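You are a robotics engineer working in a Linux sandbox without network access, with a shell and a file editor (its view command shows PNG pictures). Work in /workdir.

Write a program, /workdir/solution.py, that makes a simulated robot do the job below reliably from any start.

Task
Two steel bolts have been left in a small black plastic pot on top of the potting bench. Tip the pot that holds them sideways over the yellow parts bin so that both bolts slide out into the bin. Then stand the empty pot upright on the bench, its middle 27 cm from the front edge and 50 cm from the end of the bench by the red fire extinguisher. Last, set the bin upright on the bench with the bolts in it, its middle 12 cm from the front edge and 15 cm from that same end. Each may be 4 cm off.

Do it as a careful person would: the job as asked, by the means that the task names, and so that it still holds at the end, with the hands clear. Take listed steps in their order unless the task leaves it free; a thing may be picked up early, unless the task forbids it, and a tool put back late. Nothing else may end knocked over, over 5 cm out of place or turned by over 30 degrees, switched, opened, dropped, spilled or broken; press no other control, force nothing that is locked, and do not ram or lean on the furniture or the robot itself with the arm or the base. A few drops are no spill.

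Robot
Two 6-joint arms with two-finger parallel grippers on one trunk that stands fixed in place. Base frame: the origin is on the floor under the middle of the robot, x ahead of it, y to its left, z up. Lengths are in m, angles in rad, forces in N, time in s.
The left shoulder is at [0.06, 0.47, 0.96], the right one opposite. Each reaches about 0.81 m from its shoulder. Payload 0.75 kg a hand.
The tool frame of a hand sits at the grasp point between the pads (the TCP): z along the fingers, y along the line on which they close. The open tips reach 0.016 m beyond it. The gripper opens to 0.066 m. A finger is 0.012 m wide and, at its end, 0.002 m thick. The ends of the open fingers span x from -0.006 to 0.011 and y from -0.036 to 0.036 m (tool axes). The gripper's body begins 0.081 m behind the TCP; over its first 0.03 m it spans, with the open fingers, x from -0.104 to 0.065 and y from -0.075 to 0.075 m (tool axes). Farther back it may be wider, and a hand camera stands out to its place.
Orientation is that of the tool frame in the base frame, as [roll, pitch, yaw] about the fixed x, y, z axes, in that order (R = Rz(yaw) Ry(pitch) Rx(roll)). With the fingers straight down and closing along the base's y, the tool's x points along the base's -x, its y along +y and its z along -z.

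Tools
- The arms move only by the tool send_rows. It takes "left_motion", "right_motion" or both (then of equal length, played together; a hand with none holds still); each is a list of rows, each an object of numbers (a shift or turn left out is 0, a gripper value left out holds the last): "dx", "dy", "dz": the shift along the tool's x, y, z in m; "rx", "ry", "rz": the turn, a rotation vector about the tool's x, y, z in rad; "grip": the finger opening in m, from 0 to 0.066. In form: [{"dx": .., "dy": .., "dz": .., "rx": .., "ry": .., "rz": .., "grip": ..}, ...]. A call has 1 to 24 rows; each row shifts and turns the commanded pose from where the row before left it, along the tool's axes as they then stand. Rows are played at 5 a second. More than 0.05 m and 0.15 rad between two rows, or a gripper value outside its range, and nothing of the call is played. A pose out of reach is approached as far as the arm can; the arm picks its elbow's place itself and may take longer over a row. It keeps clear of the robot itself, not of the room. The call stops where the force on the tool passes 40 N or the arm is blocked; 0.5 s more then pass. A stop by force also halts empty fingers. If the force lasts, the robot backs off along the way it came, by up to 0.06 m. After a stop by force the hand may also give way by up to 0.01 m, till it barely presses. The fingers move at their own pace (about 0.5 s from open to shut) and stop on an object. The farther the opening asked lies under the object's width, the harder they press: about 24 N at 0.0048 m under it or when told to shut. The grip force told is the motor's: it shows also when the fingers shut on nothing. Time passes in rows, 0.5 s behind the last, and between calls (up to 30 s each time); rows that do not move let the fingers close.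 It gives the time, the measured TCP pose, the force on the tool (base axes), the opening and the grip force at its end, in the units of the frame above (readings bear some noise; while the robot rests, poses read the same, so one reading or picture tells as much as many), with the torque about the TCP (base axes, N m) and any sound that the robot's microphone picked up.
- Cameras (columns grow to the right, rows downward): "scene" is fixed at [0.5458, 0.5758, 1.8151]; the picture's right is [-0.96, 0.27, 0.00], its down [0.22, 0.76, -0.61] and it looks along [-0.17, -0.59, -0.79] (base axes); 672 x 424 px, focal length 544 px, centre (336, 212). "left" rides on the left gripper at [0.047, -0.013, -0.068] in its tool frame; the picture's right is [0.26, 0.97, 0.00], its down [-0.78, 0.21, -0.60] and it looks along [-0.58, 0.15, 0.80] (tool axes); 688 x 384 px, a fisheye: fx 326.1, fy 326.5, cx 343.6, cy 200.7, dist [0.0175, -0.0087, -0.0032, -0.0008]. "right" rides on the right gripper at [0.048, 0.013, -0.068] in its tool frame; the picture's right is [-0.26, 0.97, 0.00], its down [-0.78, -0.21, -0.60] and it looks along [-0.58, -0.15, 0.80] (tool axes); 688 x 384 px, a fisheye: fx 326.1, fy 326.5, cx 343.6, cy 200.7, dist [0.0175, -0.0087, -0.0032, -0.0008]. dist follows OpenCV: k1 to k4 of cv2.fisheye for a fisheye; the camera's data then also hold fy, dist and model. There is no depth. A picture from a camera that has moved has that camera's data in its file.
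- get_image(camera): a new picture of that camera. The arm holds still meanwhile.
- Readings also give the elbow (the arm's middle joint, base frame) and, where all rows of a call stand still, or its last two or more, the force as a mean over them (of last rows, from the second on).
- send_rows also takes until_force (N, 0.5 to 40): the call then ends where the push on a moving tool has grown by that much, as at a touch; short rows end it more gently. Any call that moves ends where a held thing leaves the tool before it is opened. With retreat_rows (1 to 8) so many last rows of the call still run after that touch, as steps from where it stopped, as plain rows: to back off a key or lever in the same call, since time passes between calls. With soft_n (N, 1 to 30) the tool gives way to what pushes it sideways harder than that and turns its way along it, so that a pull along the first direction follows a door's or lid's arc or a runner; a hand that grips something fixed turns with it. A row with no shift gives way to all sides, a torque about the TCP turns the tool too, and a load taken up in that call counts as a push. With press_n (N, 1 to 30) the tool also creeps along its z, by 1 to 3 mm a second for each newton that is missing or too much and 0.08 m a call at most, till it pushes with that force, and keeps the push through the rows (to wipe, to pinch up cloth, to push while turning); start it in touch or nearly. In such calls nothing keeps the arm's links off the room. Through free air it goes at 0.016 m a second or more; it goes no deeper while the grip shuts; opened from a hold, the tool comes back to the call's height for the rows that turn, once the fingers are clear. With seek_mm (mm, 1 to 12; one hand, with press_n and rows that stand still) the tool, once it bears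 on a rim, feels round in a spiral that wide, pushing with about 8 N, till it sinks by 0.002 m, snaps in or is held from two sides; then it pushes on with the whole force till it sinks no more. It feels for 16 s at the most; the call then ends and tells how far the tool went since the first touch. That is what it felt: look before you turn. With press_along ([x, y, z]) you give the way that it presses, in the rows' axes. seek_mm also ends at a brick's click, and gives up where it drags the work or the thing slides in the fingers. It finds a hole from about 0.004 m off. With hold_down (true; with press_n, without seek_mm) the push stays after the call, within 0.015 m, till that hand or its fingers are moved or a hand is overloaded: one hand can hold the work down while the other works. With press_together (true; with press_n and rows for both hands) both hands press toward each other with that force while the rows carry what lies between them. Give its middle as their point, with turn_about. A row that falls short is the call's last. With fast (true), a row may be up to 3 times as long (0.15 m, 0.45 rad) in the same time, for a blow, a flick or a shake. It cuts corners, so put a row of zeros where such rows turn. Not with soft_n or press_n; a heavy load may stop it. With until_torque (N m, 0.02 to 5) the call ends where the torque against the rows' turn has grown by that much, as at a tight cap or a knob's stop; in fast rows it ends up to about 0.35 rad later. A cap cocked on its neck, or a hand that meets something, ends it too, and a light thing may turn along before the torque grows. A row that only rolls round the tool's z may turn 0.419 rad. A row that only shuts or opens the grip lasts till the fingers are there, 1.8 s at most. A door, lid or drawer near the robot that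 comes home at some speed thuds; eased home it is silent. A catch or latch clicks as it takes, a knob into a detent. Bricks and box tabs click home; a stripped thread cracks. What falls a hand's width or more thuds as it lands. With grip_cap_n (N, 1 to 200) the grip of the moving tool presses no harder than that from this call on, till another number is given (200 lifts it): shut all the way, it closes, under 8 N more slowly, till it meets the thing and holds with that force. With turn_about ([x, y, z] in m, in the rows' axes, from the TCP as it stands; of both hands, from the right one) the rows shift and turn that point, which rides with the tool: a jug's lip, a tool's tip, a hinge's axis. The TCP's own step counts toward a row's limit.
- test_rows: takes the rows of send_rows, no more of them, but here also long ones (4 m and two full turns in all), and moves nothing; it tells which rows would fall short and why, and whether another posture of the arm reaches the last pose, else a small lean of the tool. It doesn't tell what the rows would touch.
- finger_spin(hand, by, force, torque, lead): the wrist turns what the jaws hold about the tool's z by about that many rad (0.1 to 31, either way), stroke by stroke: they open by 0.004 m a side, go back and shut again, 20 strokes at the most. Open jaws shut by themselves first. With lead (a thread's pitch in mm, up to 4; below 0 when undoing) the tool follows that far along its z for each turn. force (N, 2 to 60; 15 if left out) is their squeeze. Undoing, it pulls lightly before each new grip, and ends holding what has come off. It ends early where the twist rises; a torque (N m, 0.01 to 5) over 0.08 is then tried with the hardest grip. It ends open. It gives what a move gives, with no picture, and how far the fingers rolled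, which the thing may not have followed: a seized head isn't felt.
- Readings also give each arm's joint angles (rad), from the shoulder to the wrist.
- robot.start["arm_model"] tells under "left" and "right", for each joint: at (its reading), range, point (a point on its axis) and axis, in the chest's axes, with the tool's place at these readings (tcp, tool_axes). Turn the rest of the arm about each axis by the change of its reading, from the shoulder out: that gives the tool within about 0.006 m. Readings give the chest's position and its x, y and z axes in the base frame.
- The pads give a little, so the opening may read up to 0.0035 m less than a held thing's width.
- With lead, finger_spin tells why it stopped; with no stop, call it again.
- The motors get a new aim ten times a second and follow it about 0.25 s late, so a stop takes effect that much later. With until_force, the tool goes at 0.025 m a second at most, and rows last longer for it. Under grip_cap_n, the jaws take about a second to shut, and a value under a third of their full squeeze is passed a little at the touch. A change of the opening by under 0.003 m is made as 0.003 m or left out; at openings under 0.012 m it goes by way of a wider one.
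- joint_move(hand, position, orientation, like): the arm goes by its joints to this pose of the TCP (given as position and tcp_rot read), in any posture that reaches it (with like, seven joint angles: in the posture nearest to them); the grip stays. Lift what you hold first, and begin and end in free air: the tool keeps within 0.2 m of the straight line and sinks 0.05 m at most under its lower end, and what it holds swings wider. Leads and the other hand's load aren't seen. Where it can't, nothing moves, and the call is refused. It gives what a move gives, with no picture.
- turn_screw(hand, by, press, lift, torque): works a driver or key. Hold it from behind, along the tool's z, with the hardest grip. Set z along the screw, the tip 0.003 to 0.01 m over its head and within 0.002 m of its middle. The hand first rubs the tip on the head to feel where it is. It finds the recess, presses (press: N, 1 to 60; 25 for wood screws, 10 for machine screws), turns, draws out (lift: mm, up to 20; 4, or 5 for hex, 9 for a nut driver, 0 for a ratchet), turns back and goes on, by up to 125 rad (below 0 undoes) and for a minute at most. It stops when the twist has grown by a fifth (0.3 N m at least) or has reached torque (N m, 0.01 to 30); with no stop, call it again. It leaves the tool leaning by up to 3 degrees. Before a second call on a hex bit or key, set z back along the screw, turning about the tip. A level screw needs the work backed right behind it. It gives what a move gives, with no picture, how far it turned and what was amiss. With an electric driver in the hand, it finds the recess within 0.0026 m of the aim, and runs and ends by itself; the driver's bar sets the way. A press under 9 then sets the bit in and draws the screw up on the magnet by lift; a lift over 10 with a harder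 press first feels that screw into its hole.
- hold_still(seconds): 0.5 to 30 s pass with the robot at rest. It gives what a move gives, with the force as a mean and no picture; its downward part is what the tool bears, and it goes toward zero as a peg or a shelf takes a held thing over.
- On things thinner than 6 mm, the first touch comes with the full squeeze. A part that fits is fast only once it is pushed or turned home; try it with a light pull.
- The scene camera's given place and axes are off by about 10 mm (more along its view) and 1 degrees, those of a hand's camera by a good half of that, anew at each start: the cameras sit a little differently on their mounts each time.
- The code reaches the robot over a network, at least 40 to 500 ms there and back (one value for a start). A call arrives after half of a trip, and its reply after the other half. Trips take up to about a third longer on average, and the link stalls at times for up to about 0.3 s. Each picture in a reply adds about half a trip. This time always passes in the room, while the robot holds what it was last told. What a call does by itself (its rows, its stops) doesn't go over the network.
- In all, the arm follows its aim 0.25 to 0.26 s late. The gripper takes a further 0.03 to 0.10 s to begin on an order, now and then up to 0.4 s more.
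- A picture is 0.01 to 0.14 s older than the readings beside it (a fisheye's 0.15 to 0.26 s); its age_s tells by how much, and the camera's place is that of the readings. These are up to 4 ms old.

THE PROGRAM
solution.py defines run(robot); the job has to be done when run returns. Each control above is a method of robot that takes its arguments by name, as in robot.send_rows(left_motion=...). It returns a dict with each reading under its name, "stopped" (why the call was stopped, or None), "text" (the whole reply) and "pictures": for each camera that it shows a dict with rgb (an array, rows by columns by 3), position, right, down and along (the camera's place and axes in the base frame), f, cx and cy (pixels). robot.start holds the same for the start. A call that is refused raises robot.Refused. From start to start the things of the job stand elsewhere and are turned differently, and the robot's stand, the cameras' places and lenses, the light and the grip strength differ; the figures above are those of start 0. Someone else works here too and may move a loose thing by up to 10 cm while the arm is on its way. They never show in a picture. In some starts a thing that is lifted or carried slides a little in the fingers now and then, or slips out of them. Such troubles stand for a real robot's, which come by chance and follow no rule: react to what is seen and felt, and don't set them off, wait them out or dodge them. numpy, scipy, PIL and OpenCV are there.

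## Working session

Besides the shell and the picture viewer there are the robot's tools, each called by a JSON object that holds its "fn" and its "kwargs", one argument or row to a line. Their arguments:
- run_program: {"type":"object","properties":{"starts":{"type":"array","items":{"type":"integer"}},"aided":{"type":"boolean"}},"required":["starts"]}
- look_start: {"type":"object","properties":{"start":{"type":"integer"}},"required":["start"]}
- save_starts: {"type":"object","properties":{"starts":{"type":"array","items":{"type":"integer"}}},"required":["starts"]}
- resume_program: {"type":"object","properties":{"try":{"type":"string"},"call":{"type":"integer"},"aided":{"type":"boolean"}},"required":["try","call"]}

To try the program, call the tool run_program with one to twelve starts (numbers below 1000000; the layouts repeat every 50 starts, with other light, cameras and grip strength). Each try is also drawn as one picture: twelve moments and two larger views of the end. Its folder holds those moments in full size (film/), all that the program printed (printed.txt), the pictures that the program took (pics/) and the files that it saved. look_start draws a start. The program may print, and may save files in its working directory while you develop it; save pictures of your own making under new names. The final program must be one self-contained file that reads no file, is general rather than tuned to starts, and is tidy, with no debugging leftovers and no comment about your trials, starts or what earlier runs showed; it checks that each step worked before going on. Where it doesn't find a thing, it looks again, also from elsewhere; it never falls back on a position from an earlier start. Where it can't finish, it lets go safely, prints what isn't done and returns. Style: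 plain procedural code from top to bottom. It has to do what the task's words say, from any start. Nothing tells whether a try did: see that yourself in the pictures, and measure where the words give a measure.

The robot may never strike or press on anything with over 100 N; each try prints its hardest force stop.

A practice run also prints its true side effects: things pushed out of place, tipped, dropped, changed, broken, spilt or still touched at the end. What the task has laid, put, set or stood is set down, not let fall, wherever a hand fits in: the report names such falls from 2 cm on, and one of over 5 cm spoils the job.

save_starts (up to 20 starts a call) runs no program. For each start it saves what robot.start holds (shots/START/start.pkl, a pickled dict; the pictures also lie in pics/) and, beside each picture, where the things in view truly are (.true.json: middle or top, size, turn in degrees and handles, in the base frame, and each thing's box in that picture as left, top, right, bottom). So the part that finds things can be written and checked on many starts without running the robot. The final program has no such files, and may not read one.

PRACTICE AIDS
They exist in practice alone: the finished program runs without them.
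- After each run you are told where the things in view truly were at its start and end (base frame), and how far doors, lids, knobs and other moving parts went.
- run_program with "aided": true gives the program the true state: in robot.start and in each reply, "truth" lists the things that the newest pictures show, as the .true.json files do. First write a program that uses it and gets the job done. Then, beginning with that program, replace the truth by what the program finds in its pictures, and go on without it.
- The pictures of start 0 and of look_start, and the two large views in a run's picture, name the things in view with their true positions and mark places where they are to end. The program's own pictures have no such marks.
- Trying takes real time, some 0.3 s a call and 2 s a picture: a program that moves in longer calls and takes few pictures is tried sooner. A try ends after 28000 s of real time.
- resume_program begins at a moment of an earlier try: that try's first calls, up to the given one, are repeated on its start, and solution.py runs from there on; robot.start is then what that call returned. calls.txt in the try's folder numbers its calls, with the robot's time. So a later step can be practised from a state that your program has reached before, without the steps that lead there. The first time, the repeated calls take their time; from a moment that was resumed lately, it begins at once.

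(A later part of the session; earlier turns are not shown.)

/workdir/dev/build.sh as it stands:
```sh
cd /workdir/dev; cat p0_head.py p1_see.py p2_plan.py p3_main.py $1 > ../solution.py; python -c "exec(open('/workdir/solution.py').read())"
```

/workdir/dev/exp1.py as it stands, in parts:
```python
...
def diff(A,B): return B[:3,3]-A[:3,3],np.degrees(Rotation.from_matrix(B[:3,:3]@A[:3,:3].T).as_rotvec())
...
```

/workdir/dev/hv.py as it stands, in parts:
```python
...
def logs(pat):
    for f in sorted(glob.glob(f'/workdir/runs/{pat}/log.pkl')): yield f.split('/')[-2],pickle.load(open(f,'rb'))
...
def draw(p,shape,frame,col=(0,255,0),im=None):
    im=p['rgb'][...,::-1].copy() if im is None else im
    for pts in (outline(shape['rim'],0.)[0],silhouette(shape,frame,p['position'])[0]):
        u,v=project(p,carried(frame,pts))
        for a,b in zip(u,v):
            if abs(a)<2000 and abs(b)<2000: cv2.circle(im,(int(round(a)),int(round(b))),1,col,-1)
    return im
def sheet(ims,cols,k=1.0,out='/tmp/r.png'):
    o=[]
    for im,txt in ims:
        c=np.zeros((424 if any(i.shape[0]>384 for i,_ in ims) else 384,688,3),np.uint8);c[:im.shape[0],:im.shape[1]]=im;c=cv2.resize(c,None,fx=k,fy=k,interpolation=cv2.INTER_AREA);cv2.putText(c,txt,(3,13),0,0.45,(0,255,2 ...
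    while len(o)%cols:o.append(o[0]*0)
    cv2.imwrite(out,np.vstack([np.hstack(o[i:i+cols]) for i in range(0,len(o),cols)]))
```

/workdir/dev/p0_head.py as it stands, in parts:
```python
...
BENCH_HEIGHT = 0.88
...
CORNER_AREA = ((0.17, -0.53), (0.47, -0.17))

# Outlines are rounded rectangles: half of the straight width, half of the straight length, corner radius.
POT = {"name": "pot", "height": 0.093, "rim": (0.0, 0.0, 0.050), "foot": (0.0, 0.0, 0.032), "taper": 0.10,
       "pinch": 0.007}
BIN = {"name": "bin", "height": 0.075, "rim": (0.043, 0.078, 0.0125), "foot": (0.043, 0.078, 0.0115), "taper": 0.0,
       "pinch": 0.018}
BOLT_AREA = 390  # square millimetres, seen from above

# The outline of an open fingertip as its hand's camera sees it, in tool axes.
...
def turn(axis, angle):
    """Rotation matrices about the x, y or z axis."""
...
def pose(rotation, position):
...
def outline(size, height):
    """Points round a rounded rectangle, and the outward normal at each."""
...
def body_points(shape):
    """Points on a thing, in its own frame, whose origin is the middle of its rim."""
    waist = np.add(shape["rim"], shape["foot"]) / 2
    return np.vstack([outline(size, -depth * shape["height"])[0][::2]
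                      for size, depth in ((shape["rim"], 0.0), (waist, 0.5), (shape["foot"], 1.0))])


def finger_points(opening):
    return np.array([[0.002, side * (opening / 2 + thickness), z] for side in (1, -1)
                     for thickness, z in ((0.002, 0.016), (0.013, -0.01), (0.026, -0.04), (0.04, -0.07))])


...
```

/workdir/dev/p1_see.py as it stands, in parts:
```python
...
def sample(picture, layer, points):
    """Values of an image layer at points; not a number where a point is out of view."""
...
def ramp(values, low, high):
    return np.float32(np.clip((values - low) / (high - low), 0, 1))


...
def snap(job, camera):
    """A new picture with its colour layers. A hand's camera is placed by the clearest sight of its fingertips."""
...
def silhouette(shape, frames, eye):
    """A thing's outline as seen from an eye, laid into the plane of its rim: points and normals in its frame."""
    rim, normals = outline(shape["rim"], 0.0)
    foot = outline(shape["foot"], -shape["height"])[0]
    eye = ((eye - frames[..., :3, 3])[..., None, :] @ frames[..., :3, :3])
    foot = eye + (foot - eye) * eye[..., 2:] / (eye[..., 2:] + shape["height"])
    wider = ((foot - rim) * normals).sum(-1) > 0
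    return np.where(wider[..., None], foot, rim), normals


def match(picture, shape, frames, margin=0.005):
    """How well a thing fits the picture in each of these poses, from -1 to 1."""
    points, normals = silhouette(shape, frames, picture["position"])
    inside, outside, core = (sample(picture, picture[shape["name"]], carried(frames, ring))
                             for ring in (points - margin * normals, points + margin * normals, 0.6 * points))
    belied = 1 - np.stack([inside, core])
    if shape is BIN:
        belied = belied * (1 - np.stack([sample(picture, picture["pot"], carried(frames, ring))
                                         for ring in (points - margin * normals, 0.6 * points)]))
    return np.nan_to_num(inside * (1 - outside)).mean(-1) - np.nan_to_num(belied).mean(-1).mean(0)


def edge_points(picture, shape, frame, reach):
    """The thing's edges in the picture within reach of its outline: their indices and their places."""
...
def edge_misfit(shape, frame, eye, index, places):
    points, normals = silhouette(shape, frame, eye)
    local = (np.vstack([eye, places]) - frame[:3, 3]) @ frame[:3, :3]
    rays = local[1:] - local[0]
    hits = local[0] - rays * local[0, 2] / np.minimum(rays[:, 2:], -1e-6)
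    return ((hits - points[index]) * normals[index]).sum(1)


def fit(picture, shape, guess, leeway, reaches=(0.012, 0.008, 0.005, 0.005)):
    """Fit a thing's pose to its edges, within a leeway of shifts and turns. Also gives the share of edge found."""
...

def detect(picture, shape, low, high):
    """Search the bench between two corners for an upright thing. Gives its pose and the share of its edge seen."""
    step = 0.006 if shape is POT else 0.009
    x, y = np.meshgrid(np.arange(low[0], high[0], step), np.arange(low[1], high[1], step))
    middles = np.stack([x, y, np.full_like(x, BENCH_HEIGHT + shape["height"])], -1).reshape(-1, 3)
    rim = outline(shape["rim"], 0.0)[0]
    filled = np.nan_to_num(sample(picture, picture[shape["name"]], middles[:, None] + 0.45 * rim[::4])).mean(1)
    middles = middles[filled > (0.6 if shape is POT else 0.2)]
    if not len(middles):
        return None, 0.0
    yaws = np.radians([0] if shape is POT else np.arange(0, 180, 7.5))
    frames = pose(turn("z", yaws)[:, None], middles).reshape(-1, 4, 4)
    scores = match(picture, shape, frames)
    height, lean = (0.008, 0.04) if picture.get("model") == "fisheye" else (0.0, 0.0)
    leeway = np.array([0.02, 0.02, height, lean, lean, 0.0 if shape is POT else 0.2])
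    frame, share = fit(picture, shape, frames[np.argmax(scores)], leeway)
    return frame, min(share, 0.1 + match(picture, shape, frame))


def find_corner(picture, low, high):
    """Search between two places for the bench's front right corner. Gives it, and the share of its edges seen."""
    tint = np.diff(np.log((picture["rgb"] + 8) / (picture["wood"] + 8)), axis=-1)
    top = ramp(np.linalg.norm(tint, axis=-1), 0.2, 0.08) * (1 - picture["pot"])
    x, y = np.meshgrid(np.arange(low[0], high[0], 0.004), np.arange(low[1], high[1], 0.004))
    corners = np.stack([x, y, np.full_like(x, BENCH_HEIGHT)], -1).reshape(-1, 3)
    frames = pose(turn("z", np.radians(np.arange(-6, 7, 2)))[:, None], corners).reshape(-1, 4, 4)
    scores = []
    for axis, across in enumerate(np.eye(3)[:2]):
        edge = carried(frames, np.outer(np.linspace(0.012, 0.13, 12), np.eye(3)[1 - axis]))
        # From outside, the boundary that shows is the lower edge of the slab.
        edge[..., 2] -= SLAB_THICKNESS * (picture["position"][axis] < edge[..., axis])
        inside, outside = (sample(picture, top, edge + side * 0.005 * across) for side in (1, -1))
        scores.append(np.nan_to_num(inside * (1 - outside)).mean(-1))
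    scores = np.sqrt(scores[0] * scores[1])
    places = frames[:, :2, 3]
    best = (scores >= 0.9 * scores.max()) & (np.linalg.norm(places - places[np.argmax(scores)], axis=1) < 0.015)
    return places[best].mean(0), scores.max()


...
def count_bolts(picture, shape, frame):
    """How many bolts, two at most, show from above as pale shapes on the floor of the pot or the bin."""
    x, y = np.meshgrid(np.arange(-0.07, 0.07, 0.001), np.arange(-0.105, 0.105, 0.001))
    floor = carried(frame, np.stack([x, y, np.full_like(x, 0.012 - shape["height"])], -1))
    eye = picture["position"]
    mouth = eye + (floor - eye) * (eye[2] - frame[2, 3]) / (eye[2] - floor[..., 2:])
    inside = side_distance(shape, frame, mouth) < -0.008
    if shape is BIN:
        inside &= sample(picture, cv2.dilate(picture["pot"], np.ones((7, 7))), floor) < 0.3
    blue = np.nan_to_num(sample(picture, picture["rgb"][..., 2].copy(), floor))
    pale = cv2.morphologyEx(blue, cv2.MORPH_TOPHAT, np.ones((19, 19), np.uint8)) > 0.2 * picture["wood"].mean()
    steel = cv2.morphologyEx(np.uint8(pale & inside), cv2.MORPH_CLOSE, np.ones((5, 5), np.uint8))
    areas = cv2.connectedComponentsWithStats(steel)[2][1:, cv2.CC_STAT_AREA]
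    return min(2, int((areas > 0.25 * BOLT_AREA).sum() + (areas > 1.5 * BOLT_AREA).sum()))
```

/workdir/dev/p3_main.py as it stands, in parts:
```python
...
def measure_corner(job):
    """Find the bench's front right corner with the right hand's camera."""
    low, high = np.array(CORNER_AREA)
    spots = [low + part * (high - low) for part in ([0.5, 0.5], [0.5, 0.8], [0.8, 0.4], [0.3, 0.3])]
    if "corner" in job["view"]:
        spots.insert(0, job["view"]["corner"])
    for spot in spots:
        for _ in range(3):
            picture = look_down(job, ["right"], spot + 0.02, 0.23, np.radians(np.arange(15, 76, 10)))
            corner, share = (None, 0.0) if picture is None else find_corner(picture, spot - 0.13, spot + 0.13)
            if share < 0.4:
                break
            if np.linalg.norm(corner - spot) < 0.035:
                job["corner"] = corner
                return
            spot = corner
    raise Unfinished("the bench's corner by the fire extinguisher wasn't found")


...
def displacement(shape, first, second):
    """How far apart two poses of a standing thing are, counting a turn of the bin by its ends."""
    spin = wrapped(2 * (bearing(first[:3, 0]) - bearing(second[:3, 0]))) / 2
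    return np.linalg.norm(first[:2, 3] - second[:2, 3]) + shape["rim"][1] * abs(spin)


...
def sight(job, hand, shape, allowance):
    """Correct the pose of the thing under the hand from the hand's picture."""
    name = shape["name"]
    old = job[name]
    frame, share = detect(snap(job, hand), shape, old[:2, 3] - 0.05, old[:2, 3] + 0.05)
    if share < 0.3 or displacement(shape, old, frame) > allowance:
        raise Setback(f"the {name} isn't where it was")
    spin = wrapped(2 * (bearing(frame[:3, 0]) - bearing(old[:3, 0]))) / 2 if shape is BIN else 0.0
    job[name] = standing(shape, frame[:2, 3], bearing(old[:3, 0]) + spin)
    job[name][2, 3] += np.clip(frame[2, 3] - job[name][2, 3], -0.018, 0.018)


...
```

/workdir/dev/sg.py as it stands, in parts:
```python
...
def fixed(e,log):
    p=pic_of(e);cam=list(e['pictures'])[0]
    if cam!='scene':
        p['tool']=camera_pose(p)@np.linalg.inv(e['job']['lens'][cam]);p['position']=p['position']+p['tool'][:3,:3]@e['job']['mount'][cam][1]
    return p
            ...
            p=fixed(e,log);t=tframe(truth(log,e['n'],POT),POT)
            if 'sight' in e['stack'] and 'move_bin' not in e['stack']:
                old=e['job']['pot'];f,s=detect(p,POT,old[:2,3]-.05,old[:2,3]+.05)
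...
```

View /tmp/r.png

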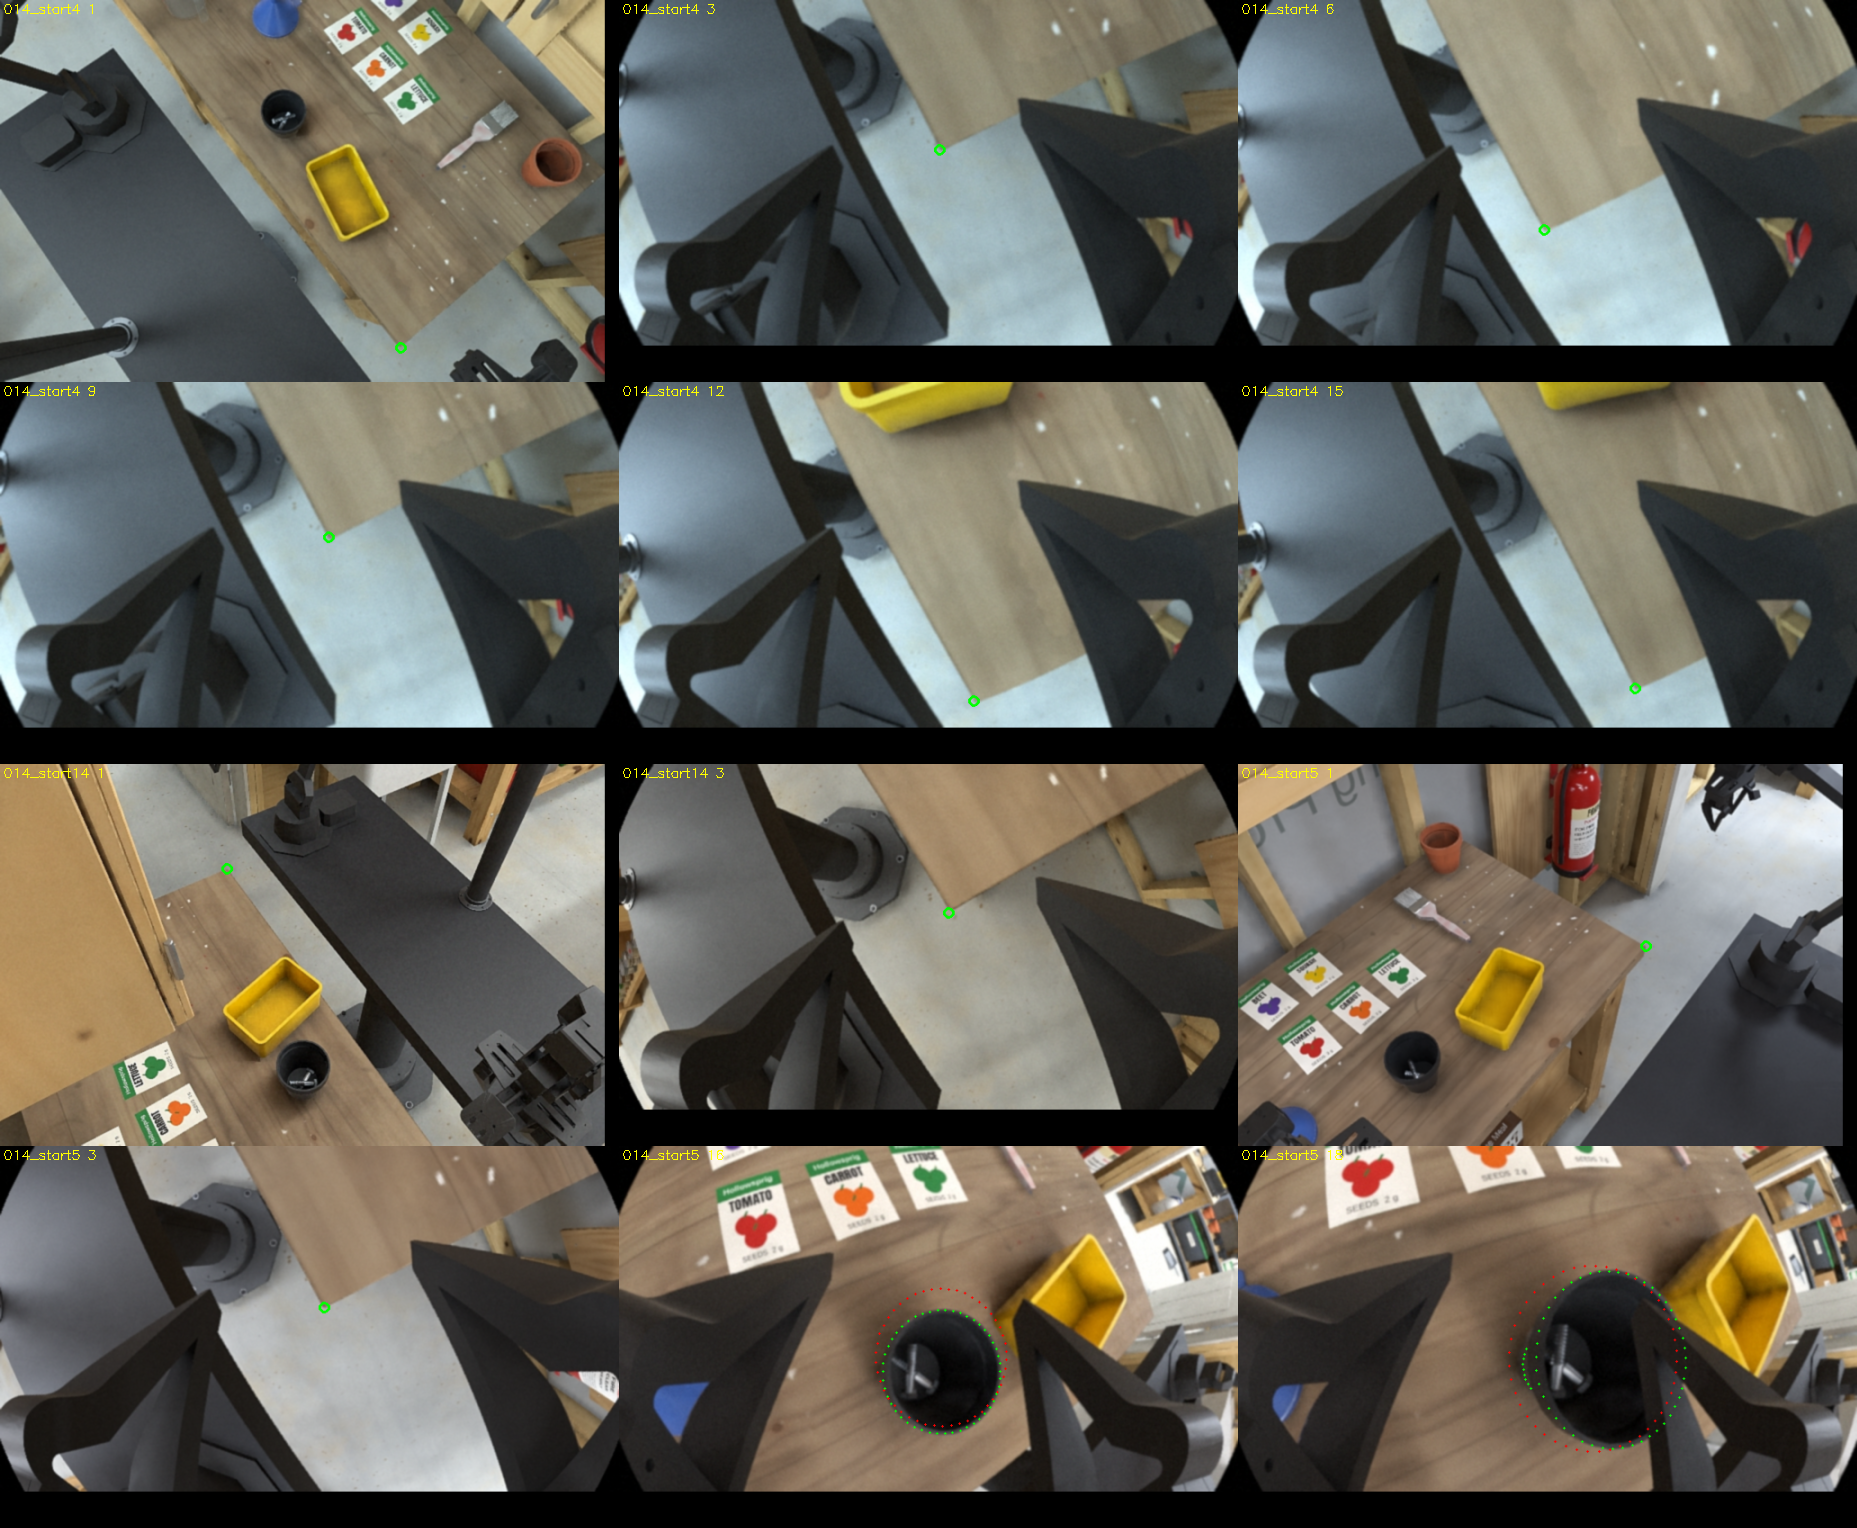

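```bash
cd /workdir; python - <<'E'
__name__='x'
exec(open('/workdir/dev/sg.py').read())
ims=[]
name,log=next(logs('014_start4'))
for n,spot in ((3,[.272,-.406]),(9,[.266,-.401]),(12,[.32,-.242]),(15,[.275,-.25])):
    p=fixed(log[n],log);spot=np.array(spot);print(n,find_corner(p,spot-.13,spot+.13),p['wood'],log[n]['job']['mount'])
    tint = np.diff(np.log((p["rgb"] + 8) / (p["wood"] + 8)), axis=-1)
    top = ramp(np.linalg.norm(tint, axis=-1), 0.2, 0.08) * (1 - p["pot"])
    ims.append((np.uint8(np.stack([top]*3,-1)*255),str(n)))
name,log=next(logs('014_start5'))
for e in log[:45]:
    if e['name']=='get_image' and 'sight' in e['stack']:
        p=fixed(e,log);old=e['job']['pot'];f,s=detect(p,POT,old[:2,3]-.05,old[:2,3]+.05);print(e['n'],old[:3,3],f[:3,3],s,p['tool'][:3,3],p['wood']);im=draw(p,POT,f);im=draw(p,POT,old,(0,0,255),im);ims.append((np.uint8(255*(im/255)**.6),str(e['n'])))
        if e['n']==21: ims.append((np.uint8(np.stack([p['pot']]*3,-1)*255),'21'))
sheet(ims[:12],3,0.9)
E
```

```text
3 (array([ 0.264, -0.403]), np.float32(0.9619566)) [132.863 124.29  102.763] {'left': (0.42, array([0., 0., 0.])), 'right': (np.float32(0.51845163), array([-0.002,  0.   , -0.006]))}
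9 (array([ 0.262, -0.403]), np.float32(0.9152515)) [147.834 138.825 115.127] {'left': (0.42, array([0., 0., 0.])), 'right': (np.float32(0.51845163), array([-0.002,  0.   , -0.006]))}
12 (array([ 0.274, -0.248]), np.float32(0.44069028)) [147.214 138.427 113.89 ] {'left': (0.42, array([0., 0., 0.])), 'right': (np.float32(0.51845163), array([-0.002,  0.   , -0.006]))}
15 (array([ 0.267, -0.253]), np.float32(0.46712172)) [137.341 129.661 105.841] {'left': (0.42, array([0., 0., 0.])), 'right': (np.float32(0.51845163), array([-0.002,  0.   , -0.006]))}
16 [0.498 0.261 0.973] [0.484 0.26  0.949] 0.875 [0.528 0.297 1.09 ] [153.143 128.808 103.176]
18 [0.484 0.26  0.955] [0.478 0.249 0.952] 0.5416666666666666 [0.516 0.297 1.011] [147.433 122.928  97.267]
21 [0.478 0.249 0.955] [0.428 0.272 0.985] 0.22916666666666666 [0.508 0.283 0.97 ] [176.595 147.951 115.637]
34 [0.49  0.262 0.973] [0.485 0.26  0.948] 0.8541666666666666 [0.52  0.299 1.089] [161.357 135.812 108.659]
36 [0.485 0.26  0.955] [0.478 0.25  0.952] 0.5625 [0.516 0.296 1.013] [161.772 135.219 106.962]
39 [0.478 0.25  0.955] [0.426 0.266 0.979] 0.1875 [0.509 0.284 0.97 ] [170.002 142.196 111.839]
```

View /tmp/r.png

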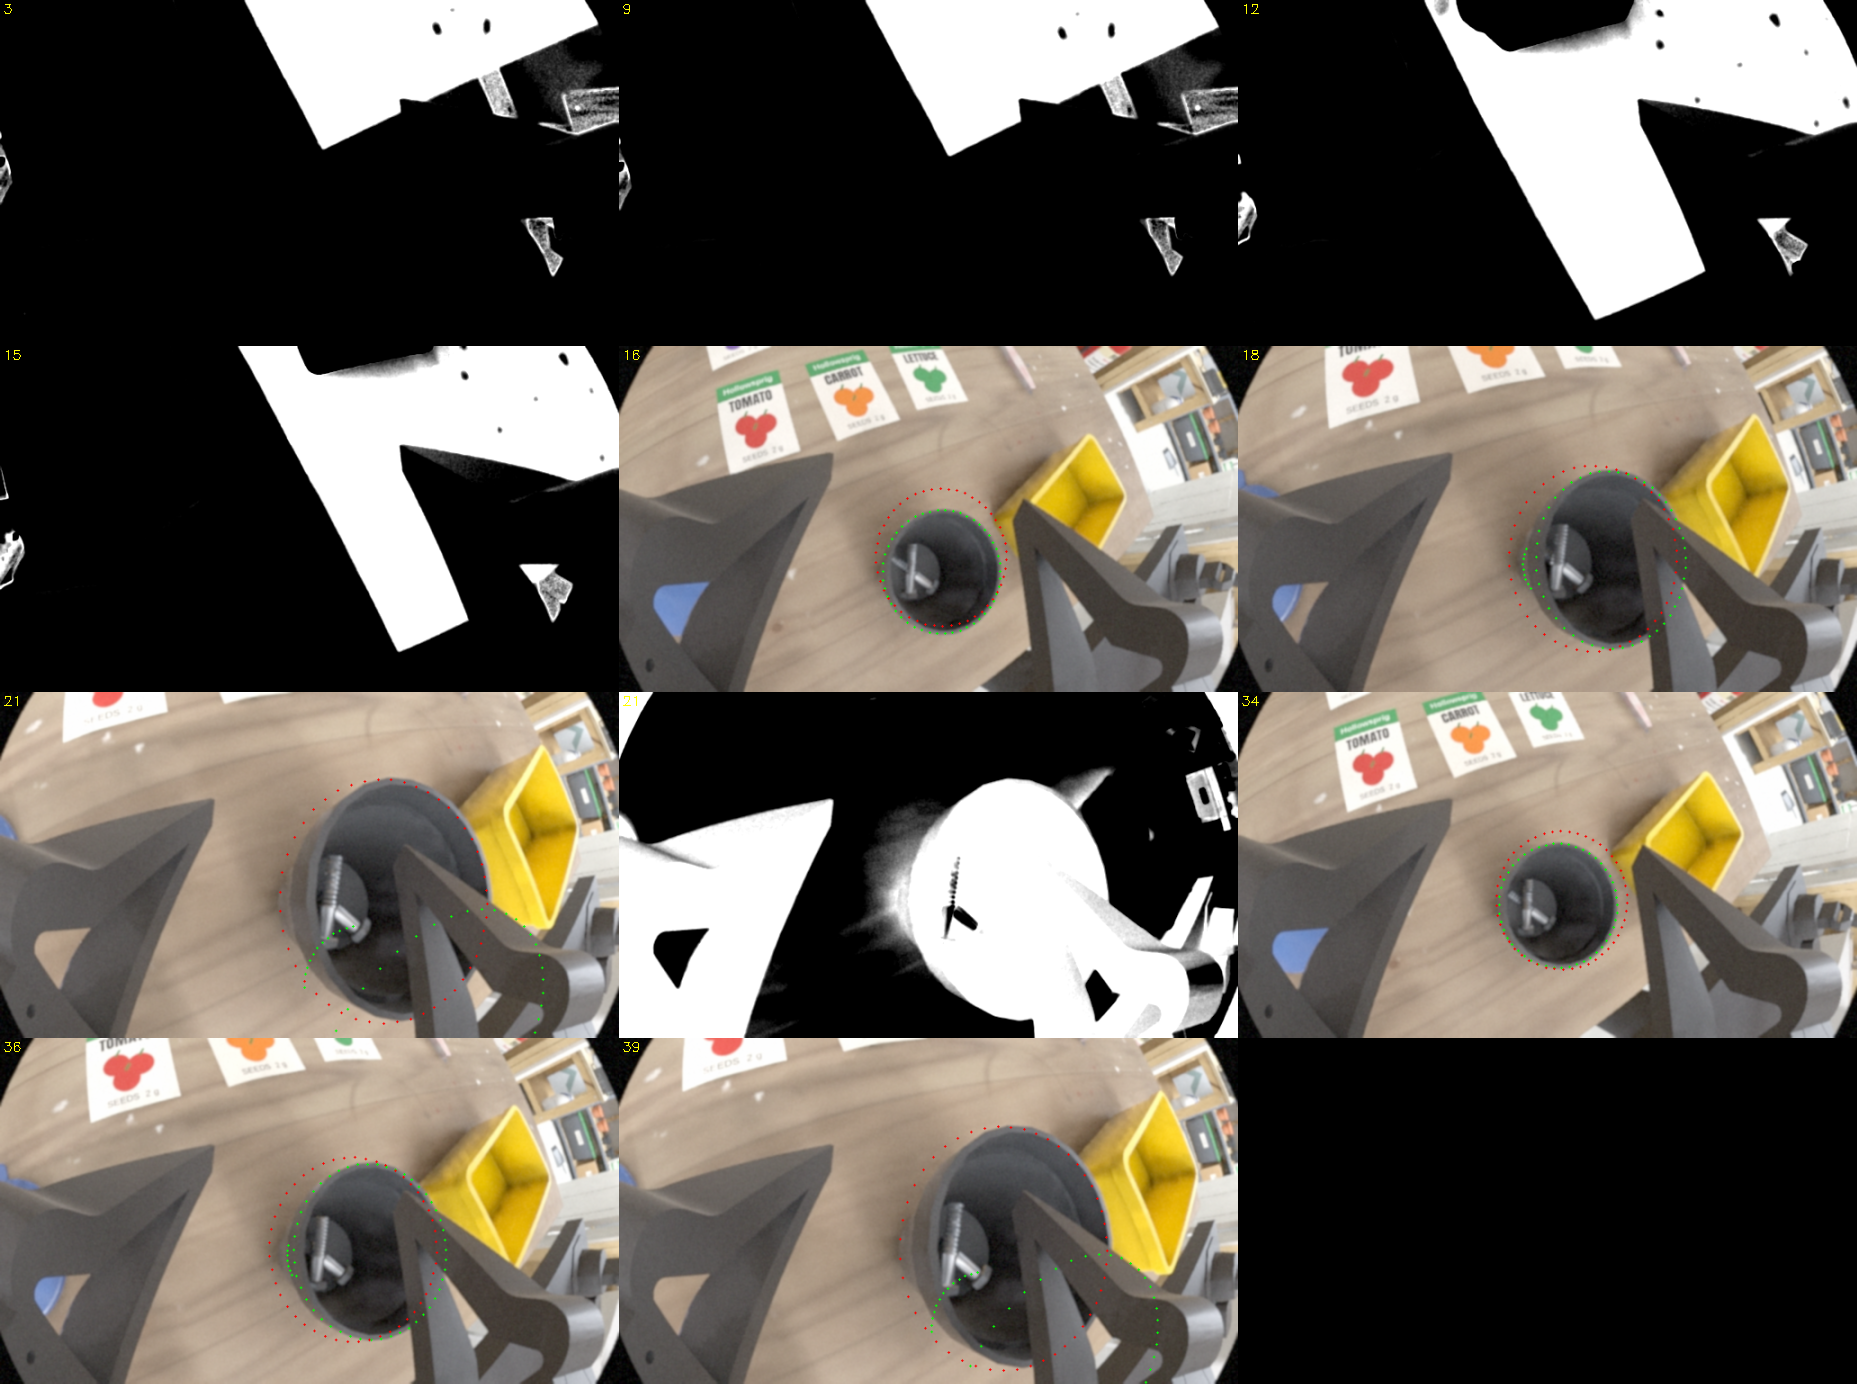

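```bash
cd /workdir; cat > dev/collar.py <<'E'
__name__='x'
exec(open('/workdir/dev/sg.py').read())
def silhouette(shape, frames, eye):
    points, normals = outline(shape["rim"], 0.0)
    eye = ((eye - frames[..., :3, 3])[..., None, :] @ frames[..., :3, :3])
    for size, depth in shape['rings']:
        ring = eye + (outline(size, -depth)[0] - eye) * eye[..., 2:] / (eye[..., 2:] + depth)
        points = np.where((((ring - points) * normals).sum(-1) > 0)[..., None], ring, points)
    return points, normals
D=[]
for name,log in logs('01[234]_*'):
    k=0
    for e in log:
        if e['name']=='get_image' and 'sight' in e['stack'] and 'move_bin' not in e['stack']:
            p=fixed(e,log);old=e['job']['pot']
            loc=(p['position']-old[:3,3]); 
            if np.hypot(*loc[:2])>0.06 and loc[2]<.16 and k<2: D.append((p,old));k+=1
print(len(D))
for r,d in [(0.04,0.01),(.05,.012),(.05,.016),(.05,.02),(.0485,.016),(.0485,.02),(.0485,.025),(.047,.02),(.047,.025),(.047,.03)]:
    POT['rings']=[((0,0,r),d),(POT['foot'],POT['height'])];S=[];R=[]
    for p,old in D:
        f,s=fit(p,POT,old,np.array([.02,.02,.008,.04,.04,0]));S.append(s)
        i,pl=edge_points(p,POT,f,.005);R.append(np.minimum(np.abs(edge_misfit(POT,f,p['position'],i,pl)),.002).mean())
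    print(r,d,np.mean(S).round(3),np.mean(R)*1000)
E
python dev/collar.py
```

```text
28
0.04 0.01 0.66 0.2557375353487191
0.05 0.012 0.666 0.22129352732911006
0.05 0.016 0.668 0.2352646325036742
0.05 0.02 0.669 0.24442140470513998
0.0485 0.016 0.665 0.23921238931608899
0.0485 0.02 0.669 0.2153634265824326
0.0485 0.025 0.667 0.1908947537054438
0.047 0.02 0.655 0.26705080521843355
0.047 0.025 0.664 0.24097645259879116
0.047 0.03 0.668 0.20975436268933162
```

```bash
cd /workdir/dev; python - <<'E'
s=open('p0_head.py').read()
old=s[s.index("# Outlines are rounded"):s.index("BOLT_AREA")]
new='''# Outlines are rounded rectangles: half of the straight width, half of the straight length, corner radius.
# Those under the rim come with their depths. The pinch is how far under the rim the wall is gripped.
POT = {"name": "pot", "height": 0.093, "rim": (0.0, 0.0, 0.050), "taper": 0.10, "pinch": 0.007,
       "body": (((0.0, 0.0, 0.0485), 0.025), ((0.0, 0.0, 0.032), 0.093))}
BIN = {"name": "bin", "height": 0.075, "rim": (0.043, 0.078, 0.0125), "taper": 0.0, "pinch": 0.018,
       "body": (((0.043, 0.078, 0.012), 0.035), ((0.043, 0.078, 0.0115), 0.075))}
'''
s=s.replace(old,new)
old=s[s.index('    waist = np.add'):s.index("def finger_points")]
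new='''    return np.vstack([outline(size, -depth)[0][::2] for size, depth in ((shape["rim"], 0.0),) + shape["body"]])


'''
s=s.replace(old,new)
open('p0_head.py','w').write(s)
s=open('p1_see.py').read()
old=s[s.index('    rim, normals = outline(shape["rim"], 0.0)\n    foot'):s.index("def match")]
new='''    points, normals = outline(shape["rim"], 0.0)
    eye = (eye - frames[..., :3, 3])[..., None, :] @ frames[..., :3, :3]
    for size, depth in shape["body"]:
        ring = eye + (outline(size, -depth)[0] - eye) * eye[..., 2:] / (eye[..., 2:] + depth)
        points = np.where(((ring - points) * normals).sum(-1, keepdims=True) > 0, ring, points)
    return points, normals


'''
s=s.replace(old,new)
old=s[s.index('def detect'):s.index("def find_corner")]
new='''def refine(picture, shape, guess):
    """An upright thing's pose fitted to the picture from a guess, and how well it agrees, up to 1."""
    height, lean = (0.008, 0.04) if picture.get("model") == "fisheye" else (0.0, 0.0)
    frame, share = fit(picture, shape, guess, np.array([0.02, 0.02, height, lean, lean, 0.0 if shape is POT else 0.2]))
    return frame, min(share, 0.1 + match(picture, shape, frame))


def detect(picture, shape, low, high, drop=0.0):
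    """Search between two corners for an upright thing on the bench, which may seem to lie lower by a drop."""
    step = 0.006 if shape is POT else 0.009
    x, y = np.meshgrid(np.arange(low[0], high[0], step), np.arange(low[1], high[1], step))
    middles = np.stack([x, y, np.full_like(x, BENCH_HEIGHT + shape["height"] - drop)], -1).reshape(-1, 3)
    rim = outline(shape["rim"], 0.0)[0]
    filled = np.nan_to_num(sample(picture, picture[shape["name"]], middles[:, None] + 0.45 * rim[::4])).mean(1)
    middles = middles[filled > (0.6 if shape is POT else 0.2)]
    if not len(middles):
        return None, 0.0
    yaws = np.radians([0] if shape is POT else np.arange(0, 180, 7.5))
    frames = pose(turn("z", yaws)[:, None], middles).reshape(-1, 4, 4)
    return refine(picture, shape, frames[np.argmax(match(picture, shape, frames))])


def find_again(picture, shape, old):
    """A thing's pose at or near where it was last seen, and how well it agrees with the picture."""
    drop = BENCH_HEIGHT + shape["height"] - old[2, 3]
    return max(refine(picture, shape, old), detect(picture, shape, old[:2, 3] - 0.05, old[:2, 3] + 0.05, drop),
               key=lambda result: result[1])


'''
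s=s.replace(old,new)
s=s.replace("    scores = np.sqrt(scores[0] * scores[1])","    scores = np.sqrt(np.maximum(scores[0] * scores[1], 0))")
open('p1_see.py','w').write(s)
s=open('p3_main.py').read()
s=s.replace("detect(snap(job, hand), shape, old[:2, 3] - 0.05, old[:2, 3] + 0.05)","find_again(snap(job, hand), shape, old)")
s=s.replace("-0.018, 0.018)","-0.028, 0.028)").replace("            if share < 0.4:\n","            if share < 0.6:\n")
open('p3_main.py','w').write(s)
s=open('sg.py').read()
s=s.replace("detect(p,POT,old[:2,3]-.05,old[:2,3]+.05)","find_again(p,POT,old)")
open('sg.py','w').write(s)
E
cd ..; python dev/sg.py '014_*' | grep -v "sight [0-9][0-9][0-9]"; python - <<'E'
__name__='x'
exec(open('/workdir/dev/sg.py').read())
for name,log in logs('01[234]_*'):
    o=[];b=[]
    for e in log:
        if e['name']=='get_image' and 'measure_corner' in e['stack']: o.append(round(float(find_corner(fixed(e,log),*CORNER_AREA)[1]),2))
        if e['name']=='get_image' and 'sight' in e['stack'] and 'move_bin' in e['stack']:
            f,s=find_again(fixed(e,log),BIN,e['job']['bin']);b.append((round(float(s),2),int(1000*displacement(BIN,f,e['job']['bin'])) if 0 else int(1000*np.linalg.norm((f-e['job']['bin'])[:2,3])),int(1000*(f[2,3]-.955))))
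    print(name,o,b)
E
```

```text
014_start10
   sight 17 toolz 1.091 err [ -0.854   1.305 -13.129] lean [ 1.1 -0.8] share 0.75 mount [-1. -2. -1.]
   sight 19 toolz 1.017 err [ -1.573  -1.169 -13.419] lean [ 0.4 -1.8] share 0.75 mount [-1. -2. -1.]
   sight 22 toolz 0.974 err [-3.478 -5.218 -8.617] lean [ 0.4 -1.7] share 0.79 mount [-1. -2. -1.]
   pinch z 0.9562 w 0.0084 tilt 4
   hold 26 r 0.0417 depth 0.0093 share 0.69 w 0.0072 tilt est 5.0 true 7
   hold 37 r 0.0419 depth 0.0085 share 0.6 w 0.0043 tilt est 3.0 true 6
014_start11
   sight 17 toolz 1.091 err [ -2.577 -12.549   0.081] lean [-0.5  1.5] share 1.0 mount [7. 4. 4.]
   sight 19 toolz 1.03 err [ -6.044 -10.629  -1.406] lean [-0.8  1.5] share 0.77 mount [7. 4. 4.]
   sight 22 toolz 0.986 err [ -8.129 -11.538   1.322] lean [-0.6  1.1] share 0.67 mount [7. 4. 4.]
   pinch z 0.9653 w 0.0082 tilt 2
   hold 26 r 0.0435 depth 0.0081 share 0.56 w 0.0074 tilt est 4.0 true 4
   hold 37 r 0.0432 depth 0.0078 share 0.54 w 0.0074 tilt est 3.0 true 4
014_start12
   sight 17 toolz 1.091 err [10.813  2.158 -6.308] lean [-1.2 -2.3] share 1.0 mount [-1.  -6.  -2.5]
   sight 19 toolz 1.025 err [10.348 -0.108 -6.797] lean [-1.6 -1.1] share 0.73 mount [-1.  -6.  -2.5]
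   sight 22 toolz 0.98 err [ 7.353 -3.635 -1.123] lean [-2.  -3.6] share 0.73 mount [-1.  -6.  -2.5]
   pinch z 0.9639 w 0.0079 tilt 4
   hold 26 r 0.0431 depth 0.0088 share 0.44 w 0.0077 tilt est 4.0 true 2
   hold 37 r 0.0422 depth 0.0096 share 0.44 w 0.0075 tilt est 2.0 true 2
014_start13
   sight 15 toolz 1.09 err [ 1.888  3.225 -9.533] lean [-0.2 -0.7] share 0.9 mount [-2.  4.  1.]
   sight 17 toolz 1.02 err [-2.519  0.422 -7.058] lean [ 0. -1.] share 0.56 mount [-2.  4.  1.]
   sight 20 toolz 0.98 err [-4.11  -1.632 -6.49 ] lean [-1.5 -2.1] share 0.62 mount [-2.  4.  1.]
   pinch z 0.9583 w 0.0101 tilt 4
   sight 35 toolz 1.092 err [ 1.867  3.325 -9.366] lean [0.1 0. ] share 0.96 mount [-2.  4.  1.]
   sight 38 toolz 1.016 err [-2.621  0.544 -7.519] lean [-1. -1.] share 0.58 mount [-2.  4.  1.]
   sight 41 toolz 0.978 err [-4.324 -1.71  -6.043] lean [-1.3 -2.3] share 0.65 mount [-2.  4.  1.]
   pinch z 0.958 w 0.0085 tilt 4
   hold 46 r 0.0424 depth 0.0085 share 0.46 w 0.0062 tilt est 5.0 true 4
   hold 57 r 0.0421 depth 0.0129 share 0.48 w 0.0055 tilt est 1.0 true 4
014_start14
   sight 43 toolz 1.083 err [ 4.573  2.803 -0.071] lean [ 0.1 -1.3] share 0.81 mount [-3.  5.  5.]
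   sight 45 toolz 1.029 err [4.02  1.288 0.664] lean [-0.4 -2.1] share 0.75 mount [-3.  5.  5.]
   sight 48 toolz 0.988 err [ 3.616 -0.288  1.418] lean [ 0.3 -1.7] share 0.79 mount [-3.  5.  5.]
   pinch z 0.965 w 0.0078 tilt 2
   hold 53 r 0.0424 depth 0.0076 share 0.5 w 0.0062 tilt est 4.0 true 5
   hold 66 r 0.0422 depth 0.0042 share 0.4 w 0.003 tilt est 8.0 true 7
014_start22
   sight 41 toolz 1.089 err [ 1.788 -3.169 -0.95 ] lean [-0.5 -0.5] share 0.81 mount [-3.   7.   2.5]
   sight 43 toolz 1.029 err [-0.956 -4.341 -1.325] lean [-1.  -1.3] share 0.73 mount [-3.   7.   2.5]
   sight 46 toolz 0.987 err [-2.246 -5.677  0.082] lean [-0.5 -0.9] share 0.77 mount [-3.   7.   2.5]
   pinch z 0.9647 w 0.0091 tilt 3
   hold 50 r 0.0436 depth 0.0087 share 0.46 w 0.0085 tilt est 1.0 true 2
   hold 61 r 0.0435 depth 0.0085 share 0.38 w 0.0083 tilt est 2.0 true 3
014_start24
   sight 41 toolz 1.081 err [ 1.95  -9.307 -5.863] lean [0.  0.8] share 0.77 mount [ 0. -2.  4.]
   sight 43 toolz 1.021 err [-0.584 -7.479 -7.816] lean [0.7 1. ] share 0.73 mount [ 0. -2.  4.]
   sight 45 toolz 0.981 err [-2.425 -5.006 -5.433] lean [-0.3  2.2] share 0.77 mount [ 0. -2.  4.]
   pinch z 0.9604 w 0.0078 tilt 5
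   hold 50 r 0.0424 depth 0.01 share 0.56 w 0.0059 tilt est 10.0 true 6
   hold 63 r 0.041 depth 0.0123 share 0.56 w 0.003 tilt est 11.0 true 11
014_start31
   sight 44 toolz 1.088 err [ 12.497   8.268 -10.173] lean [-1.2 -2.9] share 1.0 mount [ 0. -2.  5.]
   sight 46 toolz 1.021 err [ 8.674  1.251 -9.159] lean [-2.5 -2.6] share 0.65 mount [ 0. -2.  5.]
   sight 49 toolz 0.977 err [ 5.817 -4.457 -4.826] lean [-3.2 -7. ] share 0.62 mount [ 0. -2.  5.]
   pinch z 0.9596 w 0.0088 tilt 5
   hold 54 r 0.0429 depth 0.0119 share 0.52 w 0.0088 tilt est 6.0 true 2
   hold 65 r 0.0425 depth 0.0109 share 0.5 w 0.0088 tilt est 2.0 true 5
014_start4
   sight 26 toolz 1.087 err [-0.957 -5.58   0.484] lean [1.2 2.2] share 0.96 mount [-2.333 -0.333  6.   ]
   sight 28 toolz 1.029 err [ 0.412 -1.875  0.588] lean [0.3 3.5] share 0.79 mount [-2.333 -0.333  6.   ]
   sight 31 toolz 0.989 err [1.831 0.796 1.109] lean [-0.  3.] share 0.58 mount [-2.333 -0.333  6.   ]
   pinch z 0.9666 w 0.0061 tilt 3
   hold 36 r 0.0441 depth 0.0063 share 0.27 w 0.0049 tilt est 1.0 true 4
   hold 47 r 0.0428 depth 0.0083 share 0.52 w 0.0049 tilt est 4.0 true 5
014_start5
   sight 16 toolz 1.09 err [ -4.41    6.321 -22.457] lean [-0.2 -3.2] share 0.85 mount [ 1.   1.  -1.5]
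   sight 18 toolz 1.011 err [-10.584  -4.158 -20.756] lean [ 0.  -4.6] share 0.58 mount [ 1.   1.  -1.5]
   sight 21 toolz 0.97 err [-13.03  -11.003 -15.695] lean [-1.8 -6.7] share 0.62 mount [ 1.   1.  -1.5]
   sight 34 toolz 1.089 err [ -3.333   6.378 -23.567] lean [ 0.7 -3. ] share 0.88 mount [ 1.   1.  -1.5]
   sight 36 toolz 1.013 err [-10.3    -3.661 -20.986] lean [ 0.3 -3.4] share 0.58 mount [ 1.   1.  -1.5]
   sight 39 toolz 0.97 err [-13.212 -10.854 -16.182] lean [-2.  -6.6] share 0.58 mount [ 1.   1.  -1.5]
   sight 52 toolz 1.09 err [ -2.583   6.934 -22.168] lean [ 0.1 -2.6] share 0.88 mount [ 1.   1.  -1.5]
   sight 55 toolz 1.007 err [-11.535  -4.926 -20.48 ] lean [-0.4 -5.2] share 0.58 mount [ 1.   1.  -1.5]
   sight 57 toolz 0.97 err [-12.928 -11.103 -16.423] lean [-1.7 -6.6] share 0.62 mount [ 1.   1.  -1.5]
   sight 70 toolz 1.091 err [ -3.412   7.395 -23.161] lean [ 0.5 -2.2] share 0.88 mount [ 1.   1.  -1.5]
   sight 72 toolz 1.012 err [-10.555  -4.28  -20.388] lean [ 0.3 -4.9] share 0.58 mount [ 1.   1.  -1.5]
   sight 75 toolz 0.971 err [-13.088 -10.815 -15.836] lean [-2.  -6.6] share 0.6 mount [ 1.   1.  -1.5]
   sight 88 toolz 1.091 err [ -3.471   6.352 -22.525] lean [-0.6 -3.8] share 0.85 mount [ 1.   1.  -1.5]
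   sight 90 toolz 1.013 err [-10.275  -3.982 -20.877] lean [ 0.9 -3.8] share 0.58 mount [ 1.   1.  -1.5]
   sight 93 toolz 0.971 err [-13.19  -10.913 -15.746] lean [-2.2 -6.9] share 0.6 mount [ 1.   1.  -1.5]
014_start7
   sight 16 toolz 1.086 err [-3.602 -7.556 -2.319] lean [0.6 3.7] share 1.0 mount [0.5 5.  4. ]
   sight 19 toolz 1.022 err [-2.666 -2.137 -2.588] lean [0.6 4.2] share 0.79 mount [0.5 5.  4. ]
   sight 23 toolz 0.979 err [-0.303  2.24  -0.964] lean [1.5 4.3] share 0.77 mount [0.5 5.  4. ]
   pinch z 0.9632 w 0.009 tilt 1
   hold 29 r 0.0435 depth 0.0033 share 0.58 w 0.0076 tilt est 3.0 true 7
   hold 41 r 0.0434 depth 0.0065 share 0.54 w 0.007 tilt est 4.0 true 6
014_start9
   sight 35 toolz 1.091 err [ -3.707   4.221 -17.646] lean [ 0.3 -1.1] share 0.71 mount [-2. -3.  9.]
   sight 37 toolz 1.013 err [ -7.847  -1.622 -15.682] lean [-0.3 -3.5] share 0.5 mount [-2. -3.  9.]
   sight 40 toolz 0.973 err [ -7.479  -6.882 -10.5  ] lean [-0.3 -4.3] share 0.46 mount [-2. -3.  9.]
   pinch z 0.9552 w 0.012 tilt 5
   sight 72 toolz 1.091 err [ -4.819   5.408 -16.871] lean [ 0.2 -2.1] share 0.83 mount [-2. -3.  9.]
   sight 75 toolz 1.009 err [ -7.89   -3.405 -13.829] lean [ 0.4 -2.8] share 0.54 mount [-2. -3.  9.]
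   sight 77 toolz 0.973 err [ -8.16   -7.729 -12.389] lean [-1.  -3.6] share 0.5 mount [-2. -3.  9.]
   pinch z 0.9587 w 0.0086 tilt 5
   hold 81 r 0.0453 depth 0.0061 share 0.4 w 0.0083 tilt est 3.0 true 5
   hold 92 r 0.0441 depth 0.0117 share 0.48 w 0.0064 tilt est 9.0 true 16
012_start45 [0.71] [(0.57, 3, -5), (0.6, 4, -6), (0.71, 15, -9), (0.54, 9, -7)]
012_start6 [0.76] [(0.79, 4, 12), (0.79, 6, 14), (0.44, 16, 0), (0.46, 1, 2)]
013_start0 [0.88] [(0.46, 7, 0), (0.46, 3, 1), (0.54, 7, 4), (0.46, 6, 3)]
013_start22 [0.9] [(0.54, 6, 9), (0.48, 2, 9)]
013_start24 [0.96] [(0.79, 3, 7), (0.67, 7, 5)]
013_start3 [0.99] [(0.77, 5, 7), (0.75, 3, 4), (0.48, 6, 8), (0.44, 1, 6)]
013_start31 [0.85] [(0.69, 7, 0), (0.54, 4, -2), (0.62, 20, -1), (0.56, 9, -3)]
013_start52 [0.96, 0.99] [(0.54, 12, 5), (0.46, 3, 3)]
013_start67 [0.96] [(0.58, 10, 9), (0.46, 4, 9)]
013_start71 [0.69, 0.87] [(0.48, 8, -4), (0.56, 4, -9), (0.81, 5, 3), (0.71, 3, 2)]
014_start10 [0.86] [(0.79, 16, -4), (0.44, 2, -2)]
014_start11 [0.68] [(0.65, 1, 6), (0.58, 3, 7)]
014_start12 [0.86] [(0.5, 6, 8), (0.48, 1, 8)]
014_start13 [0.87] [(0.65, 0, 8), (0.67, 1, 6)]
014_start14 [0.92] [(0.77, 9, 4), (0.58, 2, 3), (0.54, 3, 0), (0.44, 4, -1)]
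014_start22 [0.9] [(0.54, 6, 8), (0.48, 4, 8), (0.48, 12, 4), (0.46, 1, 0)]
014_start24 [0.95] [(0.83, 0, 6), (0.65, 6, 4), (0.79, 3, 0), (0.67, 2, -1)]
014_start31 [0.85] [(0.69, 8, 0), (0.54, 8, -2), (0.62, 5, -2), (0.52, 8, -1)]
014_start4 [0.96, 0.91, 0.95, 0.94, 0.72] [(0.58, 7, 0), (0.58, 2, -2)]
014_start5 [0.91] []
014_start7 [0.85] [(0.71, 3, 0), (0.56, 2, 2)]
014_start9 [0.74, 0.8] [(0.52, 10, 1), (0.4, 4, 7)]
```

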